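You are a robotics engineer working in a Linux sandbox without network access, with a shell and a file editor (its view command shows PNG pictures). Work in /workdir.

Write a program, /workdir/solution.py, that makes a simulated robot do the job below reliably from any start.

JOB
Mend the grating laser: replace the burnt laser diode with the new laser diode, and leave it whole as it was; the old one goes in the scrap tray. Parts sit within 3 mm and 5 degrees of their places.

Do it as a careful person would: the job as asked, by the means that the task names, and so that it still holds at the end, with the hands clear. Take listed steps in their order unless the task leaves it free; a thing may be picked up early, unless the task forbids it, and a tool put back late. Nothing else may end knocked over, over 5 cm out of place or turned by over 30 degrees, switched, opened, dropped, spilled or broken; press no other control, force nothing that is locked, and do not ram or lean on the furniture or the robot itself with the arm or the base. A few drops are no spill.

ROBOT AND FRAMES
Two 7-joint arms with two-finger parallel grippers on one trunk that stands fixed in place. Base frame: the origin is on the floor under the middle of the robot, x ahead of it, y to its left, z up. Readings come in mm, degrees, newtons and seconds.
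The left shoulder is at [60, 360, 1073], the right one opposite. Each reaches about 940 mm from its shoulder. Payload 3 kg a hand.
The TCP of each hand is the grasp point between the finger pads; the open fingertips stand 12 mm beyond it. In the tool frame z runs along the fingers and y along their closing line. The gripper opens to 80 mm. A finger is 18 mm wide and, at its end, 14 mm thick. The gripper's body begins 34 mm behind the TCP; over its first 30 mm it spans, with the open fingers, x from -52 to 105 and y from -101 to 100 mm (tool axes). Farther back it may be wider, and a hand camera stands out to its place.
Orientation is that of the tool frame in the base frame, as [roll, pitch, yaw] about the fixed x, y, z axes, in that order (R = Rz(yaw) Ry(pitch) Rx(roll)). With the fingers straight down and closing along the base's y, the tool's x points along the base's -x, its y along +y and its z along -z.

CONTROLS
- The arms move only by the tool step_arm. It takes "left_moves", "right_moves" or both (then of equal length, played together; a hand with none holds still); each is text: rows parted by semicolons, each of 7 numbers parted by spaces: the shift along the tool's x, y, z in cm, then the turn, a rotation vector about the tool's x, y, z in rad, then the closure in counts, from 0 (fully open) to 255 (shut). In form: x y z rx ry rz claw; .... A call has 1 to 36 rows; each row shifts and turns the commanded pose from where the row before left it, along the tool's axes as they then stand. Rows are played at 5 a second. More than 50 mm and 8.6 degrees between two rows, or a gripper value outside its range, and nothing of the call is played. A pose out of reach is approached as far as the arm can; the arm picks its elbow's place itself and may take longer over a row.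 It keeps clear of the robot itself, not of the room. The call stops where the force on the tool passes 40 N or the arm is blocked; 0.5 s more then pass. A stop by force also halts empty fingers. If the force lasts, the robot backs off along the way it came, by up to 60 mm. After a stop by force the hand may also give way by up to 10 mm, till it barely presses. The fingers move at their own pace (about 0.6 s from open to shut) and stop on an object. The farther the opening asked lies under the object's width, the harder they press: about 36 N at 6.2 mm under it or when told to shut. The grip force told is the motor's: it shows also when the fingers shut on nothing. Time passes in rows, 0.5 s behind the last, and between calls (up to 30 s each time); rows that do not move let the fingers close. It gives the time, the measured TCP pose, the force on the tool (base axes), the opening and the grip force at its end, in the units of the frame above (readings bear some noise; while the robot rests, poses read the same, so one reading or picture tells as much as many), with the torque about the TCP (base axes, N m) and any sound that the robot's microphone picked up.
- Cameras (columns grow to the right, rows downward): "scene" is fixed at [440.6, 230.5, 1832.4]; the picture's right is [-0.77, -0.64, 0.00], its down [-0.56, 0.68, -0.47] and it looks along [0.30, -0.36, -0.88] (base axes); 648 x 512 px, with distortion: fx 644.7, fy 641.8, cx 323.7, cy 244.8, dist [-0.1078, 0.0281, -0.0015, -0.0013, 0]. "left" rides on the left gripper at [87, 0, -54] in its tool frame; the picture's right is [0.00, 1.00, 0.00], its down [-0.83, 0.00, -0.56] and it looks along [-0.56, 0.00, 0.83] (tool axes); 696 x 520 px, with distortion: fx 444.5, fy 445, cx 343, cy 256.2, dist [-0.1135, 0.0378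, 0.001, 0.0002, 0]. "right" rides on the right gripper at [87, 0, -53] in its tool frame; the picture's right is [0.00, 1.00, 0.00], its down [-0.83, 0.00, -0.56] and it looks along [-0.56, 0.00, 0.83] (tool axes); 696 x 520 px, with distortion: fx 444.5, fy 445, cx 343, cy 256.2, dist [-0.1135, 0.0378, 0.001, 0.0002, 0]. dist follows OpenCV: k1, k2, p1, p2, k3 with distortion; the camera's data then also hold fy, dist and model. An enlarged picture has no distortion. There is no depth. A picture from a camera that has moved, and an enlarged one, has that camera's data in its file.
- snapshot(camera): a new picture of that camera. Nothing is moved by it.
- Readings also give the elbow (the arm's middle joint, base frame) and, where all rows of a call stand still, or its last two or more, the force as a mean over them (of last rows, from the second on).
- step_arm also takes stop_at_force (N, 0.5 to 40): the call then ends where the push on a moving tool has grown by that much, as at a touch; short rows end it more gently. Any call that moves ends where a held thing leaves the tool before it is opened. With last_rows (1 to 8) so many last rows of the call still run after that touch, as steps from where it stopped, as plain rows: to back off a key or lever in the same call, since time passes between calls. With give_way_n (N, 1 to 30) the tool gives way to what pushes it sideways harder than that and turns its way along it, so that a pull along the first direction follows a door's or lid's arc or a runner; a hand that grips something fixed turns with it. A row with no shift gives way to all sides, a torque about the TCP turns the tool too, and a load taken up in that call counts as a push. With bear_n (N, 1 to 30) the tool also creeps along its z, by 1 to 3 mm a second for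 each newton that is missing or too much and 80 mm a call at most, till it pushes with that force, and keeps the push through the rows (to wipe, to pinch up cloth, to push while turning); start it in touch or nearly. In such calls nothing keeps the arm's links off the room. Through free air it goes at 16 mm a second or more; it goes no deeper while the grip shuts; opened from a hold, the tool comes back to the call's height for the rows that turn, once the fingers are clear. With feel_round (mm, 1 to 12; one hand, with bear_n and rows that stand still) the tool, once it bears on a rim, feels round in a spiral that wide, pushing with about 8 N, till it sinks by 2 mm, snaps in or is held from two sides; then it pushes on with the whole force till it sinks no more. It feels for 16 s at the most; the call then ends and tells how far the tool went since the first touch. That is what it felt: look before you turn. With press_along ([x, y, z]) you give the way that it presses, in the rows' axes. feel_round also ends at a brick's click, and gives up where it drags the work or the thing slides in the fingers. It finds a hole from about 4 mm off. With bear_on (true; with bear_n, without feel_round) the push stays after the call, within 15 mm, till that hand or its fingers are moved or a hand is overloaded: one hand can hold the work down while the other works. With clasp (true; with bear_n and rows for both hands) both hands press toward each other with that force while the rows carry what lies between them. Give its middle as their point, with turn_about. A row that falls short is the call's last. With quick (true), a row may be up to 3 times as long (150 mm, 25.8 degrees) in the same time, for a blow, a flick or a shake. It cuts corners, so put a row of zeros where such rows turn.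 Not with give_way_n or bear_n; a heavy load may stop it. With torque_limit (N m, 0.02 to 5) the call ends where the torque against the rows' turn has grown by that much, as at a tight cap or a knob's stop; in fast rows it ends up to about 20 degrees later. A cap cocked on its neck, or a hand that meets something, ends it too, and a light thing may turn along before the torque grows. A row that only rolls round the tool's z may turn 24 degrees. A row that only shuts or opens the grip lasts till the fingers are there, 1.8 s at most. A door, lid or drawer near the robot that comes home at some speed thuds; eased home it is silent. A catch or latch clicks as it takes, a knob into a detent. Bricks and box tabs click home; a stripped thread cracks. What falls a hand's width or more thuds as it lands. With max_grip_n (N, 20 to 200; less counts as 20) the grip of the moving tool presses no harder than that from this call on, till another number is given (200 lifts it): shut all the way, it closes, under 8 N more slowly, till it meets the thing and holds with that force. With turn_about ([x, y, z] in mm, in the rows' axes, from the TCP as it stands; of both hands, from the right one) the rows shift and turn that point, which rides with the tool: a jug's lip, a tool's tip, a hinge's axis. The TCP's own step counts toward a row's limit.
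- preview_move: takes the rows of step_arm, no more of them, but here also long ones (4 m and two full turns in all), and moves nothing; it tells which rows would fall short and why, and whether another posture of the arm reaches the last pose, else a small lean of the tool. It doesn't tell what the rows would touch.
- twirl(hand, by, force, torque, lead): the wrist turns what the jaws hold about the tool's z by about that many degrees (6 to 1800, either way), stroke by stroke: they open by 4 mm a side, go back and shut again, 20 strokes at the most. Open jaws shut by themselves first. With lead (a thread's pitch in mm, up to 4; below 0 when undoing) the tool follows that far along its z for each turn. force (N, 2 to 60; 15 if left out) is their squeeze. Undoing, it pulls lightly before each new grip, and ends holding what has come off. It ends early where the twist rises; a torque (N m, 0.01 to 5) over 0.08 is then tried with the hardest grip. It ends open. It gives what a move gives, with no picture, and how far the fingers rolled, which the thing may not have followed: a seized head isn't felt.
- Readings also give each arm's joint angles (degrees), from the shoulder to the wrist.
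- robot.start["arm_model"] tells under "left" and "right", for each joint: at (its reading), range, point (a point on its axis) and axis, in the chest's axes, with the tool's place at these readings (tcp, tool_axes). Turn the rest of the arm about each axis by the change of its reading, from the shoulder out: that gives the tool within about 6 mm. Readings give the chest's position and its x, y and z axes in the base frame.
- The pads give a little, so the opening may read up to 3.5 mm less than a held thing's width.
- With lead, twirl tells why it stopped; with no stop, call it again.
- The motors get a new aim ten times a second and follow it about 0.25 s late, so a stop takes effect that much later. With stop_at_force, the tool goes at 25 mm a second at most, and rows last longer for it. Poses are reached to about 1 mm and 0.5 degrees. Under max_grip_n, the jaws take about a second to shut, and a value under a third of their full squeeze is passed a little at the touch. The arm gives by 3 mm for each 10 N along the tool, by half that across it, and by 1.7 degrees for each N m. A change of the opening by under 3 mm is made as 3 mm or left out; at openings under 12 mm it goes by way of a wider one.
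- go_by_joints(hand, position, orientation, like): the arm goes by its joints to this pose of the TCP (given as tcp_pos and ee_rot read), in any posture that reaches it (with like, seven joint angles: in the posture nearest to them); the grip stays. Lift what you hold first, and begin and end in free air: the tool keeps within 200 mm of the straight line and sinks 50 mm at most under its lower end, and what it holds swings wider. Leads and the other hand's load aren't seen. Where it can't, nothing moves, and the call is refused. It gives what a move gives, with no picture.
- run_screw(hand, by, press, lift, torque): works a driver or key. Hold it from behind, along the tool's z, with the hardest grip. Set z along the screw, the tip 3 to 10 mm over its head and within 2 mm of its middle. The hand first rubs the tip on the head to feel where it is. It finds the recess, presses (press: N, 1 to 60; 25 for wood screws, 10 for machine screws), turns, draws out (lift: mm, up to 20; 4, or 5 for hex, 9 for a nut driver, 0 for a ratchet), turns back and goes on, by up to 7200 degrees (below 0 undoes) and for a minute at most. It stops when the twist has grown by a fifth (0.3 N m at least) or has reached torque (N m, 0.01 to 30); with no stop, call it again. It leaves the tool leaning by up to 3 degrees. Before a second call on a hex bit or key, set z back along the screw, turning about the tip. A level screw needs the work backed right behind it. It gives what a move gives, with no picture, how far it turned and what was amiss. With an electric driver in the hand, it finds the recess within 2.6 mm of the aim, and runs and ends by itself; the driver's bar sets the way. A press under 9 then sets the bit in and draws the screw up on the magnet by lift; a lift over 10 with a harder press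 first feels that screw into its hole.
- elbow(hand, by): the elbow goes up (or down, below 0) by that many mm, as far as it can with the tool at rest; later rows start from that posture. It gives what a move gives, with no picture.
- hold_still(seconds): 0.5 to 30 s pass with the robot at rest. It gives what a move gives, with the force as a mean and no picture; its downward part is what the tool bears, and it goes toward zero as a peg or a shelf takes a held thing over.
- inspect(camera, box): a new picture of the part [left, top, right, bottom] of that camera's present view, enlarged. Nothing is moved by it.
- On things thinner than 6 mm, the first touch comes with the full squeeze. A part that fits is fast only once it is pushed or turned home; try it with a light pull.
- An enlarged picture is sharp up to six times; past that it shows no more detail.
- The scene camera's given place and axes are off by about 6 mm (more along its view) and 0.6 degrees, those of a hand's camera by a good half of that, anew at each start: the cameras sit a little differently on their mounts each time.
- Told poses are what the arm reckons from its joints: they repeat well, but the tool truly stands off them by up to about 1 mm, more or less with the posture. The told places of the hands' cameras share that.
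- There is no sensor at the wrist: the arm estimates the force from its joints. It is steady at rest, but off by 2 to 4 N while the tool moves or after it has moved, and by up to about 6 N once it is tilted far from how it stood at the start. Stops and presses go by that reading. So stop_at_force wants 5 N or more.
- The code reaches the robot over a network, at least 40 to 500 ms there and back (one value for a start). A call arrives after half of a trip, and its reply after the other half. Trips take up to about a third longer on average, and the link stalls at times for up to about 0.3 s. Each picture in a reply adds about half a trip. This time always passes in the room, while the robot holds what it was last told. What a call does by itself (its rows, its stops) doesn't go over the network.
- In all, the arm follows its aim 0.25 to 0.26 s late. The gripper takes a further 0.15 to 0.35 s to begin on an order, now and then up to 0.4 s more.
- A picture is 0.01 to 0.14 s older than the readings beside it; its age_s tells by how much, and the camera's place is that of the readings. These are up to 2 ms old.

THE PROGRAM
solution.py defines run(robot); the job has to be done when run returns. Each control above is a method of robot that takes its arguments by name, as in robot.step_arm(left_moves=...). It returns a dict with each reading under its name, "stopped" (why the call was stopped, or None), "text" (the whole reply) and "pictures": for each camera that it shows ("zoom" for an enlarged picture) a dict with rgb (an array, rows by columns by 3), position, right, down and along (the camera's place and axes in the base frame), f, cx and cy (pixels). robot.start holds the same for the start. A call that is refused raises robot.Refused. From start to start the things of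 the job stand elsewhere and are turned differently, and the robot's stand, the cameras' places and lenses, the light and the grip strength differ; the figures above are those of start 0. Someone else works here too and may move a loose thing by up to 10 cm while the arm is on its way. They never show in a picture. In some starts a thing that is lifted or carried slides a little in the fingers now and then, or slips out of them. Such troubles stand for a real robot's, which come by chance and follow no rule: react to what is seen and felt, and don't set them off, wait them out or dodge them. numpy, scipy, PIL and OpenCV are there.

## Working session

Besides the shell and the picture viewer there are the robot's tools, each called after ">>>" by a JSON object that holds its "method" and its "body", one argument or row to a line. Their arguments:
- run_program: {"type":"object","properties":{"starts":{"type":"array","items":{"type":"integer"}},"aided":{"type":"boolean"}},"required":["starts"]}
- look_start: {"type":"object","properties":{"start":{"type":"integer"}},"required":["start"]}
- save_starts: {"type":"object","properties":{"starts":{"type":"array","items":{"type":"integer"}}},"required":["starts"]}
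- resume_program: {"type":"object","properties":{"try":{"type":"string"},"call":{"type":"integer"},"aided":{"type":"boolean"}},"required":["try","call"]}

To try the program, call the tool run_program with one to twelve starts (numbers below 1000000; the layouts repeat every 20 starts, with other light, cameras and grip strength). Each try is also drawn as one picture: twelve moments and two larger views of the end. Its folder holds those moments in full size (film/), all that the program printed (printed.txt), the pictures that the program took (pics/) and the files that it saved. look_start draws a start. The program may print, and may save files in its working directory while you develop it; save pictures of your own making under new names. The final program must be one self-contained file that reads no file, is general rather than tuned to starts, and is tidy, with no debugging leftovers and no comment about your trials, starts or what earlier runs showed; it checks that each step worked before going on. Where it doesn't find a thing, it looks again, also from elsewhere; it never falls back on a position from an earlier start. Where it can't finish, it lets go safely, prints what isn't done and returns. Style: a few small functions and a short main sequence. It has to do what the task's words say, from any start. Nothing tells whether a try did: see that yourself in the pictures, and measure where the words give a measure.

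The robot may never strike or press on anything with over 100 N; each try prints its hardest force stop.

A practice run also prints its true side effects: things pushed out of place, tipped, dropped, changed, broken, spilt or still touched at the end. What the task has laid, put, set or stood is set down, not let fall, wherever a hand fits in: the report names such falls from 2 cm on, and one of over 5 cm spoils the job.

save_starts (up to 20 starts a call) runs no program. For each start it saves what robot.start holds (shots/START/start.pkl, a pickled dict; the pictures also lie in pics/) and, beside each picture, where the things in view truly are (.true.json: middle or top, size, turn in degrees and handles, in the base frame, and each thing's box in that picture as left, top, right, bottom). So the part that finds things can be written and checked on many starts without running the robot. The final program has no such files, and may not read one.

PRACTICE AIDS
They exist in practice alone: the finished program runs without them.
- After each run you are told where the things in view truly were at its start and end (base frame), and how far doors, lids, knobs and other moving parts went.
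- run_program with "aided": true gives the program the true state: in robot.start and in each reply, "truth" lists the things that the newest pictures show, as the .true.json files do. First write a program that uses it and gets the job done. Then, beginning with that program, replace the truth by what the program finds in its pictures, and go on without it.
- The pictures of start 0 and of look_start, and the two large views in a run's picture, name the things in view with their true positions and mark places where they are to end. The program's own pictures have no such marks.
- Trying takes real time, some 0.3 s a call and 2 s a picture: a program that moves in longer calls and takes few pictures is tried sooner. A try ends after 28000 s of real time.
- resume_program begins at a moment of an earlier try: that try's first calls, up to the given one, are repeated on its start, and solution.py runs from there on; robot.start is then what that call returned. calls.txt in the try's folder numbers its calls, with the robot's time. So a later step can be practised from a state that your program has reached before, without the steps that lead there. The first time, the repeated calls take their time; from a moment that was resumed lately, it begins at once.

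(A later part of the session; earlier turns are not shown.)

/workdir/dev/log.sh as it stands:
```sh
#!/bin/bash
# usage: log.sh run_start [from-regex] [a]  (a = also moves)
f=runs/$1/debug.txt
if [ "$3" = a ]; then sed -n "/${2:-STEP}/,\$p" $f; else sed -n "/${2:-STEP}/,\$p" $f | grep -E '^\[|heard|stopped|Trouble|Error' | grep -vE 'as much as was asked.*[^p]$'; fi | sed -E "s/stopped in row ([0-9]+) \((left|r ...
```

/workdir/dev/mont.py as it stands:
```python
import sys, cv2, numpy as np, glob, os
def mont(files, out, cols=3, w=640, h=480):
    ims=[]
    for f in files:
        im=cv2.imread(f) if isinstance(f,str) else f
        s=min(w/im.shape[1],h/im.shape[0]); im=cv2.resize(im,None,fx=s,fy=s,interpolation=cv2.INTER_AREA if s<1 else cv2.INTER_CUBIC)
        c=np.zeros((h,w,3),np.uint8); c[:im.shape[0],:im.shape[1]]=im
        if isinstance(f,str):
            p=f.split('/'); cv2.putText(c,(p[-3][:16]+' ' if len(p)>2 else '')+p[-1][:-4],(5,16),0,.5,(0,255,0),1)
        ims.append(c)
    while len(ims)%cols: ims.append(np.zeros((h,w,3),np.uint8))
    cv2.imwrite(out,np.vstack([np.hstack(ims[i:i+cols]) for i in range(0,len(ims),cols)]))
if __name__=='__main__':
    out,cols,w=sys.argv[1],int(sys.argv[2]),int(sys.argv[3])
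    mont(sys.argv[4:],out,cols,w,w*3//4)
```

>>> {"method": "run_program", "body": {
  "starts": [11,16,22,34],
  "aided": true
}}

```text
start 11: the program ran to its end; ended at 62 s after 52 calls; force stops 0; side effects: none; picture: runs/021_start11/film.png
truly, at the start (base frame, mm): grating laser middle [766.0, 10.0, 895.0], turned -97.0 degrees; laser hood middle [765.0, 10.0, 932.0], turned -97.0 degrees; new laser diode middle [656.0, 16.0, 878.0], turned -22.0 degrees; ecdl scrap top [573.0, 30.0, 874.0], turned 140.0 degrees; scrap tray middle [573.0, 30.0, 881.0], turned 140.0 degrees; white lint-free cloth middle [732.0, -198.0, 871.0], its own corners [[615.0, -329.0, 874.0], [854.0, -317.0, 871.0], [844.0, -75.0, 871.0], [605.0, -87.0, 871.0]], 100% lying open; ball driver middle [647.0, 313.0, 881.0], turned 80.0 degrees; diode holder middle [590.0, 118.0, 879.0], turned -90.0 degrees
truly, at the end (base frame, mm): grating laser middle [766.0, 10.0, 895.0], turned -97.0 degrees; laser hood middle [793.0, -61.0, 928.0], turned -73.0 degrees; new laser diode middle [656.0, 16.0, 878.0], turned -22.0 degrees; burnt laser diode middle [770.0, 39.0, 924.0], turned -97.0 degrees; ecdl scrap top [573.0, 30.0, 874.0], turned 140.0 degrees; white lint-free cloth middle [732.0, -198.0, 871.0], its own corners [[615.0, -329.0, 874.0], [854.0, -317.0, 871.0], [844.0, -75.0, 871.0], [605.0, -87.0, 871.0]], 100% lying open; scrap tray middle [573.0, 30.0, 881.0], turned 140.0 degrees; ball driver middle [647.0, 313.0, 881.0], turned 80.0 degrees
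truly, parts that move: top tool cabinet drawer slides from 0 (shut) to 445 (open) mm: 0 at the start, 0 to 0 on the way, 0 at the end; second tool cabinet drawer slides from 0 (shut) to 445 (open) mm: 0 at the start, 0 to 0 on the way, 0 at the end
open_laser: the hood left the fingers
open_laser: the hood is out of reach
open_laser: the hood is out of reach
open_laser: the hood is out of reach
open_laser: the hood is out of reach
open_laser: the hood is out of reach
Not done: taking the hood off, putting the burnt diode in the scrap tray, fitting the new diode, putting the hood back

start 16: the program ran to its end; ended at 780 s after 416 calls; force stops 0; side effects: none; picture: runs/021_start16/film.png
truly, at the start (base frame, mm): grating laser middle [731.0, -49.0, 895.0], turned -93.0 degrees; laser hood middle [730.0, -49.0, 932.0], turned -93.0 degrees; new laser diode middle [691.0, 86.0, 878.0], turned 140.0 degrees; ecdl scrap top [591.0, -35.0, 874.0], turned -90.0 degrees; ball driver middle [647.0, 263.0, 881.0], turned 80.0 degrees; diode holder middle [590.0, 68.0, 879.0], turned -90.0 degrees; white lint-free cloth middle [732.0, -248.0, 871.0], its own corners [[615.0, -379.0, 874.0], [854.0, -367.0, 871.0], [844.0, -125.0, 871.0], [605.0, -137.0, 871.0]], 100% lying open; scrap tray middle [591.0, -35.0, 881.0], turned -90.0 degrees; cap middle [970.0, 250.0, 999.0], turned 0.0 degrees; laser leaflet middle [981.0, -137.0, 1003.0], turned -91.0 degrees; lab bottle middle [970.0, 250.0, 938.0], turned 0.0 degrees; top tool cabinet drawer middle [732.0, -190.0, 744.0], slid to 0.0 (shut 0.0, open 445.0)
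truly, at the end (base frame, mm): grating laser middle [732.0, -50.0, 895.0], turned -94.0 degrees; laser hood middle [731.0, -50.0, 932.0], turned -94.0 degrees; new laser diode middle [734.0, -20.0, 924.0], turned 13.0 degrees; burnt laser diode middle [586.0, -32.0, 882.0], turned 84.0 degrees; ecdl scrap top [591.0, -35.0, 874.0], turned -90.0 degrees; white lint-free cloth middle [730.0, -248.0, 871.0], its own corners [[615.0, -379.0, 874.0], [853.0, -366.0, 871.0], [842.0, -124.0, 871.0], [603.0, -138.0, 871.0]], 100% lying open; scrap tray middle [591.0, -35.0, 881.0], turned -90.0 degrees
truly, parts that move: top tool cabinet drawer slides from 0 (shut) to 445 (open) mm: 0 at the start, 0 to 0 on the way, 0 at the end; second tool cabinet drawer slides from 0 (shut) to 445 (open) mm: 0 at the start, 0 to 0 on the way, 0 at the end; third tool cabinet drawer slides from 0 (shut) to 445 (open) mm: 0 at the start, 0 to 0 on the way, 0 at the end; top optics cabinet drawer slides from 0 (shut) to 445 (open) mm: 0 at the start, 0 to 0 on the way, 0 at the end; second optics cabinet drawer slides from 0 (shut) to 445 (open) mm: 0 at the start, 0 to 0 on the way, 0 at the end
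open_laser: the hood left the fingers
open_laser: the hood left the fingers
open_laser: the hood left the fingers
open_laser: the hood left the fingers
scrap_burnt_diode: the burnt diode left the fingers
solution.py:698: UserWarning: Gimbal lock detected. Setting third angle to zero since it is not possible to uniquely determine all angles.
  ease, station, _ = self.best(arm, [place], grip, opening, points)
scrap_burnt_diode: the burnt diode left the fingers
scrap_burnt_diode: the burnt diode left the fingers
fit_new_diode: the new diode left the fingers
fit_new_diode: the new diode left the fingers
fit_new_diode: the new diode left the fingers
The laser is mended.

start 22: the program ran to its end; ended at 355 s after 225 calls; force stops 0; side effects: none; picture: runs/021_start22/film.png
truly, at the start (base frame, mm): grating laser middle [765.0, -111.0, 895.0], turned -121.0 degrees; laser hood middle [764.0, -111.0, 932.0], turned -121.0 degrees; new laser diode middle [675.0, -48.0, 878.0], turned -6.0 degrees; ecdl scrap top [591.0, -135.0, 874.0], turned -90.0 degrees; ball driver middle [647.0, 163.0, 881.0], turned 80.0 degrees; diode holder middle [590.0, -32.0, 879.0], turned -90.0 degrees; scrap tray middle [591.0, -135.0, 881.0], turned -90.0 degrees; white lint-free cloth middle [732.0, -348.0, 871.0], its own corners [[615.0, -479.0, 874.0], [854.0, -467.0, 871.0], [844.0, -225.0, 871.0], [605.0, -237.0, 871.0]], 100% lying open
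truly, at the end (base frame, mm): grating laser middle [765.0, -111.0, 895.0], turned -121.0 degrees; laser hood middle [847.0, -257.0, 907.0], turned -90.0 degrees; new laser diode middle [675.0, -48.0, 878.0], turned -6.0 degrees; burnt laser diode middle [762.0, -121.0, 908.0], turned -153.0 degrees; ecdl scrap top [591.0, -135.0, 874.0], turned -90.0 degrees; scrap tray middle [591.0, -135.0, 881.0], turned -90.0 degrees; white lint-free cloth middle [726.0, -350.0, 871.0], its own corners [[616.0, -485.0, 874.0], [853.0, -463.0, 871.0], [832.0, -222.0, 871.0], [595.0, -244.0, 871.0]], 100% lying open
truly, parts that move: top tool cabinet drawer slides from 0 (shut) to 445 (open) mm: 0 at the start, 0 to 0 on the way, 0 at the end; second tool cabinet drawer slides from 0 (shut) to 445 (open) mm: 0 at the start, 0 to 0 on the way, 0 at the end
open_laser: the hood left the fingers
open_laser: the hood left the fingers
open_laser: the hood left the fingers
open_laser: the hood left the fingers
scrap_burnt_diode: the burnt diode left the fingers
scrap_burnt_diode: the burnt diode is out of reach
scrap_burnt_diode: the burnt diode is out of reach
scrap_burnt_diode: the burnt diode is out of reach
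scrap_burnt_diode: the burnt diode is out of reach
scrap_burnt_diode: the burnt diode is out of reach
Not done: putting the burnt diode in the scrap tray, fitting the new diode, putting the hood back

start 34: the program ran to its end; ended at 104 s after 69 calls; force stops 0; side effects: none; picture: runs/021_start34/film.png
truly, at the start (base frame, mm): grating laser middle [759.0, -26.0, 895.0], turned -58.0 degrees; laser hood middle [757.0, -27.0, 932.0], turned -58.0 degrees; new laser diode middle [658.0, 96.0, 878.0], turned -83.0 degrees; ecdl scrap top [570.0, -26.0, 874.0], turned 31.0 degrees; ball driver middle [647.0, 263.0, 881.0], turned 80.0 degrees; scrap tray middle [570.0, -26.0, 881.0], turned 31.0 degrees; white lint-free cloth middle [732.0, -248.0, 871.0], its own corners [[615.0, -379.0, 874.0], [854.0, -367.0, 871.0], [844.0, -125.0, 871.0], [605.0, -137.0, 871.0]], 100% lying open; diode holder middle [590.0, 68.0, 879.0], turned -90.0 degrees; cap middle [970.0, 250.0, 999.0], turned 0.0 degrees
truly, at the end (base frame, mm): grating laser middle [759.0, -26.0, 895.0], turned -58.0 degrees; laser hood middle [735.0, -57.0, 933.0], turned -55.0 degrees; new laser diode middle [658.0, 96.0, 878.0], turned -83.0 degrees; ecdl scrap top [570.0, -26.0, 874.0], turned 31.0 degrees; white lint-free cloth middle [731.0, -248.0, 871.0], its own corners [[616.0, -379.0, 874.0], [854.0, -366.0, 871.0], [843.0, -125.0, 871.0], [604.0, -138.0, 871.0]], 100% lying open; scrap tray middle [570.0, -26.0, 881.0], turned 31.0 degrees
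truly, parts that move: top tool cabinet drawer slides from 0 (shut) to 445 (open) mm: 0 at the start, 0 to 0 on the way, 0 at the end; second tool cabinet drawer slides from 0 (shut) to 445 (open) mm: 0 at the start, 0 to 0 on the way, 0 at the end
open_laser: the hood left the fingers
open_laser: the hood left the fingers
open_laser: the hood is out of reach
open_laser: the hood is out of reach
open_laser: the hood is out of reach
open_laser: the hood is out of reach
Not done: taking the hood off, putting the burnt diode in the scrap tray, fitting the new diode, putting the hood back
```

```bash
cd /workdir; for s in 11 34 22 16; do echo == $s; W=165 dev/log.sh 021_start$s 'STEP open' | grep -E "DROP|TRUE|way (hood|burnt|new)|take |PREVIEW|TROUBLE|heard|look (left|right) (hood|burnt diode|new diode) 0" | awk '!/out of reach/ || !s[$3$4]++' | awk '{k=$2$3$4; if(k==p && $2=="way") next; p=k; print}' | head -$([ $s = 16 ] && echo 0 || echo 34); done
```

```text
== 11
[14] way hood right 9.1 [763. 6.1 968.6 83.4 19.9 -0.1] 32 12 
[17] look right hood 0.99 0.99 [766.3 7.5 892.7] yaw -96.7 z [-0.002, 0.01, 1.0] ERR [1.2 -2.1 -0.8] ty -97.0 s04
[18] way hood right 11.6 [766.2 8.3 967.1 83.3 19.4 -0.2] 32 12 
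[22] take hood short -0.3 width 14.1 
[26] DROP hood 35 
[28] TROUBLE the hood left the fingers 
[32] TRUE hood [63.6 34.3 59.5] -73.0 16 
[34] look right hood 0.86 0.68 [785.4 -55. 889.2] yaw -70.2 z [0.224, -0.171, 0.96] ERR [1. -0.6 -1.9] ty -73.0 tilt 16 s06
[34] TROUBLE the hood is out of reach 
[36] TRUE hood [63.6 34.3 59.5] -73.0 16 
[38] look right hood 0.86 0.68 [785.2 -55.1 889.3] yaw -70.2 z [0.224, -0.171, 0.96] ERR [0.9 -0.6 -1.7] ty -73.0 tilt 16 s07
[40] TRUE hood [63.6 34.3 59.5] -73.0 16 
[42] look right hood 0.86 0.68 [785.3 -55. 889.2] yaw -70.2 z [0.224, -0.171, 0.959] ERR [0.9 -0.6 -1.8] ty -73.0 tilt 16 s08
[44] TRUE hood [63.6 34.3 59.5] -73.0 16 
[46] look right hood 0.85 0.69 [785.2 -55. 889.4] yaw -70.2 z [0.224, -0.171, 0.96] ERR [0.9 -0.6 -1.7] ty -73.0 tilt 16 s09
[48] TRUE hood [63.6 34.3 59.5] -73.0 16 
[50] look right hood 0.85 0.68 [785.4 -54.9 889.1] yaw -70.2 z [0.224, -0.171, 0.959] ERR [1.1 -0.5 -1.9] ty -73.0 tilt 16 s10
[52] TRUE hood [63.6 34.3 59.5] -73.0 16 
== 34
[15] way hood right 7.9 [758.2 -29.3 968.7 121.6 -40.2 0. ] 32 17 
[18] look right hood 0.98 0.98 [760.7 -27.2 895.4] yaw -58.2 z [-0.009, 0.001, 1.0] ERR [3.4 -0.2 1.9] ty -58.0 s04
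[19] way hood right 10.4 [760. -27.1 970.3 121.5 -40.3 -0.5] 32 15 
[23] take hood short -0.3 width 14.0 
[27] DROP hood 44 
[29] TROUBLE the hood left the fingers 
[33] TRUE hood [80.4 -20.2 56.1] -79.0 18 
[35] look right hood 0.91 0.80 [786. -97.6 890.2] yaw -79.9 z [0.041, -0.299, 0.953] ERR [1.6 -3.1 -0.1] ty -79.0 tilt 18 s06
[36] way hood right 10.0 [789. -119.1 958.9 100.3 17.6 -0.7] 32 16 
[38] look right hood 0.89 0.88 [787.9 -95.8 889. ] yaw 99.8 z [0.028, -0.295, 0.955] ERR [3. -1.2 -1.2] ty -79.0 tilt 18 s07
[39] way hood right 12.8 [789.9 -117.1 957.8 100.2 17.2 -1.5] 32 16 
[43] take hood short 0.8 width 14.0 
[47] DROP hood 40 
[49] TROUBLE the hood left the fingers 
[53] TRUE hood [11.9 -37.7 62.1] -55.0 35 
[55] look right hood 0.64 0.75 [752.1 -43.2 901.2] yaw 118.5 z [-0.382, -0.417, 0.825] ERR [2.4 -2.3 -0.1] ty -55.0 tilt 35 s09
[55] TROUBLE the hood is out of reach 
[57] TRUE hood [11.9 -37.7 62.1] -55.0 35 
[59] look right hood 0.73 0.74 [752.2 -43. 901.2] yaw -61.5 z [-0.382, -0.419, 0.824] ERR [2.5 -2.1 -0.1] ty -55.0 tilt 35 s10
[61] TRUE hood [11.9 -37.7 62.1] -55.0 35 
[63] look right hood 0.74 0.75 [752.2 -43.1 901.2] yaw -61.5 z [-0.382, -0.418, 0.824] ERR [2.5 -2.2 -0.1] ty -55.0 tilt 35 s11
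[65] TRUE hood [11.9 -37.7 62.1] -55.0 35 
[67] look right hood 0.73 0.75 [752.3 -43.1 901.2] yaw -61.5 z [-0.383, -0.418, 0.824] ERR [2.6 -2.1 -0.1] ty -55.0 tilt 35 s12
[69] TRUE hood [11.9 -37.7 62.1] -55.0 35 
== 22
[14] way hood right 10.2 [763.7 -113.4 967.8 58.4 0.1 -0.2] 32 4 
[17] look right hood 0.79 0.80 [764.5 -113.1 893.9] yaw -121.6 z [-0.006, -0.004, 1.0] ERR [0.3 -2.3 0.4] ty -121.0 s04
[18] way hood right 12.6 [764.1 -113.4 965.9 58.4 0.4 -0.2] 32 4 
[22] take hood short -0.6 width 13.9 
[26] DROP hood 106 
[28] TROUBLE the hood left the fingers 
[32] TRUE hood [85.3 79.5 52.3] -127.0 22 
[34] look right hood 0.58 0.56 [782.2 -216.4 882.5] yaw -125.7 z [0.279, -0.232, 0.932] ERR [5. 0.7 -3.6] ty -127.0 tilt 22 s06
[35] way hood right 5.1 [803. -233.6 951.8 46.2 19.9 22.7] 32 3 
[37] look right hood 0.83 0.84 [776.5 -217.7 885. ] yaw -126.8 z [0.308, -0.226, 0.924] ERR [0.4 -0.4 -1.4] ty -127.0 tilt 22 s07
[38] way hood right 11.1 [799.4 -234.5 953.7 45.4 18.2 23.7] 32 3 
[42] take hood short 0.4 width 13.9 
[46] DROP hood 122 
[48] TROUBLE the hood left the fingers 
[52] TRUE hood [96.5 80.5 50.3] -132.0 18 
[54] look right hood 0.64 0.63 [771.8 -231.8 885.9] yaw 47.7 z [0.224, -0.201, 0.953] ERR [-2.6 -3.5 2.6] ty -132.0 tilt 18 s09
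[55] way hood right 9.7 [788.2 -246.6 955.9 44.7 9.4 17.8] 32 4 
[57] look right hood 0.86 0.85 [774.4 -230. 881.9] yaw 47.9 z [0.225, -0.199, 0.954] ERR [0. -1.7 -1.4] ty -132.0 tilt 18 s10
[58] way hood right 12.5 [790.8 -244.6 951.9 44.9 9.4 17.7] 32 4 
[62] take hood short 0.3 width 13.9 
[66] DROP hood 116 
[68] TROUBLE the hood left the fingers 
[72] TRUE hood [98.2 75.7 50.3] -141.0 18 
[74] look right hood 0.59 0.74 [764.7 -230. 888.4] yaw -141.7 z [0.201, -0.238, 0.95] ERR [-5.6 -4.2 5. ] ty -141.0 tilt 18 s12
[75] way hood right 9.7 [779.4 -247.5 958.1 35.3 9. 18.4] 32 5 
[77] look right hood 0.89 0.88 [770.1 -226.9 882.5] yaw 38.7 z [0.192, -0.232, 0.953] ERR [-0.5 -0.9 -0.8] ty -141.0 tilt 18 s13
[78] way hood right 12.5 [784.2 -244. 952.5 35.7 9.3 17.8] 32 5 
[82] take hood short 0.2 width 13.9 
[86] DROP hood 90 
[88] TROUBLE the hood left the fingers 
[92] TRUE hood [80.7 146. 37.3] -90.0 147 
[94] look right hood 0.46 0.52 [842.7 -252. 894.4] yaw -69.9 z [0.323, -0.09, 0.942] ERR [8.2 1.6 23.7] ty -90.0 tilt 147 s15
[102] look right burnt diode 0.62 0.71 [780. -88.3 932.8] yaw -119.3 ERR [-1. -2.3 3.8] ty -121.0 s19
[105] way burnt diode left -4.6 [780.7 -80.8 937.8 -95.3 50. -0. ] 25 74 
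== 16
```

```bash
cd /workdir; W=150 dev/log.sh 021_start16 'STEP open' | grep -E "DROP|TRUE|take |TROUBLE|heard|grip (b|n)|way (b|n)|sink|pushed|closed" | awk '{k=$2$3$4; if(k==p && $2=="way") next; p=k; print}' | sed -E 's/ <([0-9]+)> .*heard/<\1> heard/'; grep -A12 'take hood' runs/015_start18/debug.txt | head -8 | cut -c1-150
```

```text
[22] take hood short -0.1 width 13.8 
[26] DROP hood 79 
[28] TROUBLE the hood left the fingers 
[32] TRUE hood [88.3 -16.2 57.2] -84.0 16 
[42] take hood short 0.3 width 13.8 
[46] DROP hood 33 
[48] TROUBLE the hood left the fingers 
[52] TRUE hood [87.8 -5.2 57.2] -97.0 18 
[62] take hood short -0.2 width 14.1 
[66] DROP hood 67 
[68] TROUBLE the hood left the fingers 
[72] TRUE hood [73.5 -21.9 58.2] -89.0 17 
[82] take hood short -0.1 width 14.1 
[86] DROP hood 75 
[88] TROUBLE the hood left the fingers 
[92] TRUE hood [80.6 -23.6 57.2] -103.0 15 
[102] take hood short 0.2 width 13.8 
[126] way burnt diode left 2.6 [728.6 -14.2 937.1 -95.4 44. 0. ] 25 99 
[137] take burnt diode short 0.0 width 14.7 
<143> heard: pop
[149] DROP burnt diode 12 
[151] TROUBLE the burnt diode left the fingers 
[155] TRUE burnt diode [-29.6 -11.9 64.1] -92.0 0 
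[164] way burnt diode left 6.8 [711.3 -22.2 941.3 -153.8 -75. -0. ] 25 1259 
[174] take burnt diode short 0.5 width 14.7 
[175] DROP burnt diode 12 
[177] TROUBLE the burnt diode left the fingers 
[181] TRUE burnt diode [-26.3 -8.7 65.2] -68.0 0 
[193] way burnt diode left 2.7 [726.8 -10.1 939.8 -105.3 44. 0. ] 25 99 
[204] take burnt diode short -0.4 width 15.0 
[216] TROUBLE the burnt diode left the fingers 
[220] TRUE burnt diode [57.3 -64.2 8. ] 87.0 90 
[229] way burnt diode right 6.2 [662.8 -106.6 893.6 159.4 2.1 -0.9] 25 488 
[239] take burnt diode short 0.5 width 14.6 
[242] grip burnt diode 0.67 [2.5 0. -2.8] yaw 0.0 z [0.016, -0.001, 1.0] ERR [-1.6 0.9 -0.7] ty 84.0 tilt 89 s43
[263] way new diode left 9.3 [693.7 89.8 883.1 49.4 -0. 0. ] 25 749 
[271] take new diode short 0.2 width 15.0 
[275] grip new diode 0.94 [-0.1 -0.6 0.2] yaw 0.0 z [-0.004, 0.001, 1.0] ERR [-0.6 0.4 0.5] ty -5.0 tilt 90 s51
[277] TROUBLE the new diode left the fingers 
[282] TRUE new diode [-248.9 -177.7 9.1] -6.0 90 
[288] way new diode left 10.6 [559. 190.6 893.7 -93.5 -43.7 4.7] 25 9 
[297] take new diode short 0.6 width 14.7 
[299] DROP new diode 46 
[301] TROUBLE the new diode left the fingers 
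[305] TRUE new diode [-72.1 -89.6 9.5] 77.0 90 
[319] way new diode left 9.2 [651.2 28.9 883.2 -13.5 0.1 0.3] 25 777 
[327] take new diode short 0.8 width 15.0 
[331] grip new diode 0.89 [0.3 -0.4 -0.8] yaw 0.0 z [-0.009, 0.002, 1.0] ERR [-0.3 1.5 1.1] ty -5.0 tilt 88 s64
[336] way new diode left 9.6 [565.5 197.3 886.5 -96.1 -40. 0. ] 25 8 
[345] take new diode short -0.0 width 14.9 
[347] DROP new diode 11 
[349] TROUBLE the new diode left the fingers 
[355] TRUE new diode [-25. -10.3 65.7] 21.0 0 
[362] way new diode left 10.6 [719.9 -11.2 939.8 -37.1 44. 0. ] 25 90 
[372] take new diode short -0.3 width 15.0 
[376] grip new diode 0.88 [-0.3 0.3 0.3] yaw 0.0 z [-0.001, -0.006, 1.0] ERR [-1. 1.4 -0.2] ty 13.0 tilt 1 s71
[380] sink new diode short 9.8 [-0. 0.1 9.8 0.1 0.5 -0.2] 
<383> heard: snap
[383] pushed True [-0. -0. -0.7 -0.5 1.2 0.7] 
[405] take hood short -0.3 width 14.1 
[410] sink hood short 5.5 [0.4 -0.1 5.5 0.1 -0.1 0.2] 
[414] closed [1. 0.9 0. ] yaw -1.1 z [-0.002, -0.001, 1.0] 
[22] take hood short -0.1 width 13.9 
[23] grip hood 0.60 [0.3 0.1 0.1] yaw -0.0 z [0.007, -0.005, 1.0]   ERR [-1.3 -1.7 -1.5] tyaw -145.0 tilt 0 shot005
    <24> r t 52.8 n 7 [ 795.3 -116.8  978.7] [ 179.8   14.6 -145. ] F [ 1.3  0.7 -1.3] w 13.9 J [ 16  39   2  80   4  48 -20]  
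    <25> r t 55.2 n 7 [ 795. -117. 1027.] [ 179.8   14.6 -145. ] F [-0.5 -1.  -1.8] w 14.1 J [ 16  36   2  77   4  54 -20]  
[25] carry hood 12.4 [ 810.3 -367.1  945.8   35.2   14.6    0.3] 
    <26> r t 59.2 n 15 [ 810.6 -367.1  975.9] [ 179.8   14.6 -145. ] F [-0.6 -0.6 -1.1] w 14.1 J [ -4  35   2  85  10  49 -43]  
[27] grip hood 0.62 [-0.1 -0.1  0.2] yaw -0.2 z [0.0, 0.0, 1.0]   ERR [-0.9 -1.7 -1.4] tyaw -145.0 tilt 0 shot006
    <28> r t 62.4 n 3 [ 810.6 -366.8  968. ] [ 179.8   14.5 -144.5] F [ 2.   0.9 -3.2] w 14.1 J [ -4  36   2  85  11  48 -44]  
```

```bash
cd /workdir; W=190 dev/log.sh 021_start16 '^.204. take' a | sed -n '1,15p' | cut -c1-190; W=190 dev/log.sh 021_start16 '^.271. take' a | head -9;  grep -A14 'take hood' runs/015_start18/debug.txt | sed -n 9,11p | cut -c1-190; ls runs/021_start22/shot02*.jpg | head -3; W=150 dev/log.sh 021_start22 'DROP burnt' | head -12
```

```text
[204] take burnt diode short -0.4 width 15.0 
 <205> r t 367.7 n 3 [509.2 -540.6 1183.8] [-179.7 0.1 -149.9] F [-0.8 0.3 0.7] w 79.8 J [23 -19 -39 117 -12 78 -42] 
 <206> r t 374.6 n 26 [678.2 -70.2 963.8] [179.8 42.8 -153.5] F [-1.5 -1.5 0.7] w 0.0 J [32 24 1 115 71 -5 -66] 
 <207> r t 377.9 n 13 [708.1 -54.7 927.3] [179.8 42.8 -153.5] F [-0.5 0.3 1.1] w 0.0 J [30 33 4 106 71 -6 -67] sf9 
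 <208> r t 380.3 n 9 [708.7 -55.3 915.4] [-179.9 43.3 -153.3] F [-1.5 -1.3 2.2] w 0.0 J [22 35 13 105 73 -10 -74] sf7 TOUCH8 
[208] hold right 7.0 [708. -55.1 914.9 26.7 43. -0. ] short 0.5 
 <209> r t 382.6 n 8 [708.5 -55.3 915.3] [-179.8 44.1 -153.2] F [-4.2 -2.2 24.6] w 0.0 J [15 37 22 104 72 -14 -76] {'bear_n': 26, 'bear_on': True} 
 <210> l t 386.3 n 15 [725.1 -15.4 974.1] [179.7 44.2 59.2] F [-0.3 -1.5 -2.7] w 15.0 J [16 54 6 55 39 83 -110] 
 <211> r t 388.6 n 8 [708.5 -55.2 915.4] [-179.8 43.2 -153.2] F [-1. -0.8 1.2] w 0.0 J [22 35 13 105 73 -10 -73] {'bear_n': 2} 
 <212> r t 391.5 n 11 [677.5 -70.1 962.6] [179.8 42.9 -153.5] F [-0.4 -0.4 0.5] w 0.0 J [30 24 4 115 70 -6 -66] 
 <213> r t 392.8 n 3 [677.6 -70.1 962.4] [179.8 42.9 -153.5] F [-0.5 -0.3 0.5] w 0.0 J [30 24 4 115 70 -6 -66] 
 <214> r t 398.2 n 20 [466.9 -280.6 1200.4] [-180. 8.2 -138.1] F [-1.2 -0.8 -0.1] w 79.5 J [42 -35 -25 131 -12 73 -20] 
 <215> r t 401.5 n 13 [510.8 -540.2 1183.3] [-179.8 0.1 -149.6] F [0.6 0.2 2.2] w 79.5 J [34 -22 -48 117 -17 79 -38] 
[215] carry burnt diode 5.8 [587.7 -29.4 884.9 -173.7 -46. 0. ] 
 <216> l t 405.0 n 22 [633.8 -24.2 941.3] [179.8 -16.4 23.6] F [0.7 -0.2 -1.2] w 0.0 J [46 29 -11 100 -13 43 -111] stopped in row 14 (left hand): the held thing left the tool; the commanded 
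[271] take new diode short 0.2 width 15.0 
 <272> l t 497.5 n 5 [693. 89.6 903.5] [179.8 0.3 -130.4] F [1.1 0.2 -1.4] w 15.0 J [50 40 -33 92 25 55 58] 
[272] carry new diode 11.3 [564. 205.5 883.9 -96. -0. 0. ] 
 <273> l t 504.1 n 29 [564.5 205.5 912.5] [179.9 0.3 84.3] F [0.5 -1.1 -1.2] w 15.0 J [32 10 -15 132 5 38 -82] 
[275] grip new diode 0.94 [-0.1 -0.6 0.2] yaw 0.0 z [-0.004, 0.001, 1.0] ERR [-0.6 0.4 0.5] ty -5.0 tilt 90 s51
 <276> l t 506.7 n 3 [564.6 205.4 906.2] [179.9 -0.2 83.8] F [0.5 -0.2 -0.5] w 15.0 J [32 11 -15 132 4 37 -82] 
 <277> l t 508.8 n 13 [565.4 206. 898. ] [179.5 -0.1 83.8] F [2. 0.4 7.7] w 0.0 J [32 12 -15 132 5 36 -83] sf6 TOUCH7 
[277] TROUBLE the new diode left the fingers 
 <278> l t 510.1 n 3 [564.6 206.1 908.9] [179.9 -0.2 83.8] F [0.8 -0.2 -0.6] w 0.0 J [32 11 -15 132 4 38 -82] 
    <29> r t 66.0 n 13 [ 810.2 -367.3  942.3] [ 179.8   14.6 -144.5] F [ 2.2 -0.3 -0.8] w 14.1 J [ -4  38   2  86  11  45 -45] {'stop_at_force': 6} stopped in row 13 (right hand): the force 
[29] lay hood short -3.3 
    <30> r t 68.4 n 1 [ 810.2 -367.5  941.5] [ 179.8   14.5 -144.5] F [ 1.8 -0.3  0.4] w 23.1 J [ -4  38   2  86  11  45 -45]  
runs/021_start22/shot020.jpg
runs/021_start22/shot021.jpg
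runs/021_start22/shot022.jpg
[128] DROP burnt diode 33 
[130] TROUBLE the burnt diode left the fingers 
[134] TRUE hood [81. 146.1 38.8] -90.0 147 
[136] TRUE burnt diode [9.7 2.5 39.8] -153.0 90 
[136] STEP scrap_burnt_diode 1 
[139] look right scrap tray 0.96 0.86 [594.6 -130.8 866.8] yaw 89.9 ERR [3.6 4.2 -3.2] ty -90.0 s23
[139] in socket burnt diode [22.2 -23.5 30.1] 
[141] look right laser 0.87 0.83 [769.5 -109.2 869.2] yaw -121.5 ERR [4.5 1.8 -0.8] ty -121.0 s24
[143] look right burnt diode 0.65 0.62 [760.1 -131.3 915.5] yaw -66.6 z [0.397, -0.917, 0.035] ERR [-3.8 -5.7 7.4] ty -153.0 tilt 90 s25
[144] look right laser 0.85 0.83 [769.4 -109.2 869.3] yaw -121.5 ERR [4.4 1.8 -0.7] ty -121.0 s26
[144] in socket burnt diode [53.6 3.6 -12.4] 
[145] way burnt diode right -6.2 [758.4 -119.3 919.6 98.4 -2. 0.1] 25 41 
```

```bash
cd /workdir; W=150 dev/log.sh 021_start22 '^.145. way' | head -6; python3 dev/mont.py /tmp/m.jpg 2 696 runs/021_start22/shot027.jpg runs/021_start22/shot028.jpg runs/021_start22/shot026.jpg runs/021_start22/shot015.jpg
```

```text
[145] way burnt diode right -6.2 [758.4 -119.3 919.6 98.4 -2. 0.1] 25 41 
[150] look right burnt diode 0.80 0.75 [764.5 -126.9 908.2] yaw -63.0 z [0.454, -0.891, -0.01] ERR [0.2 -1.4 0.2] ty -153.0 tilt 90 s27
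[151] look right laser 0.78 0.71 [765.6 -112.4 869.9] yaw -121.5 ERR [0.6 -1.4 -0.1] ty -121.0 s28
[151] TROUBLE the burnt diode is out of reach 
[155] TRUE hood [80.7 145. 37.1] -90.0 147 
[157] TRUE burnt diode [9.3 1.4 38.1] -153.0 90 
```

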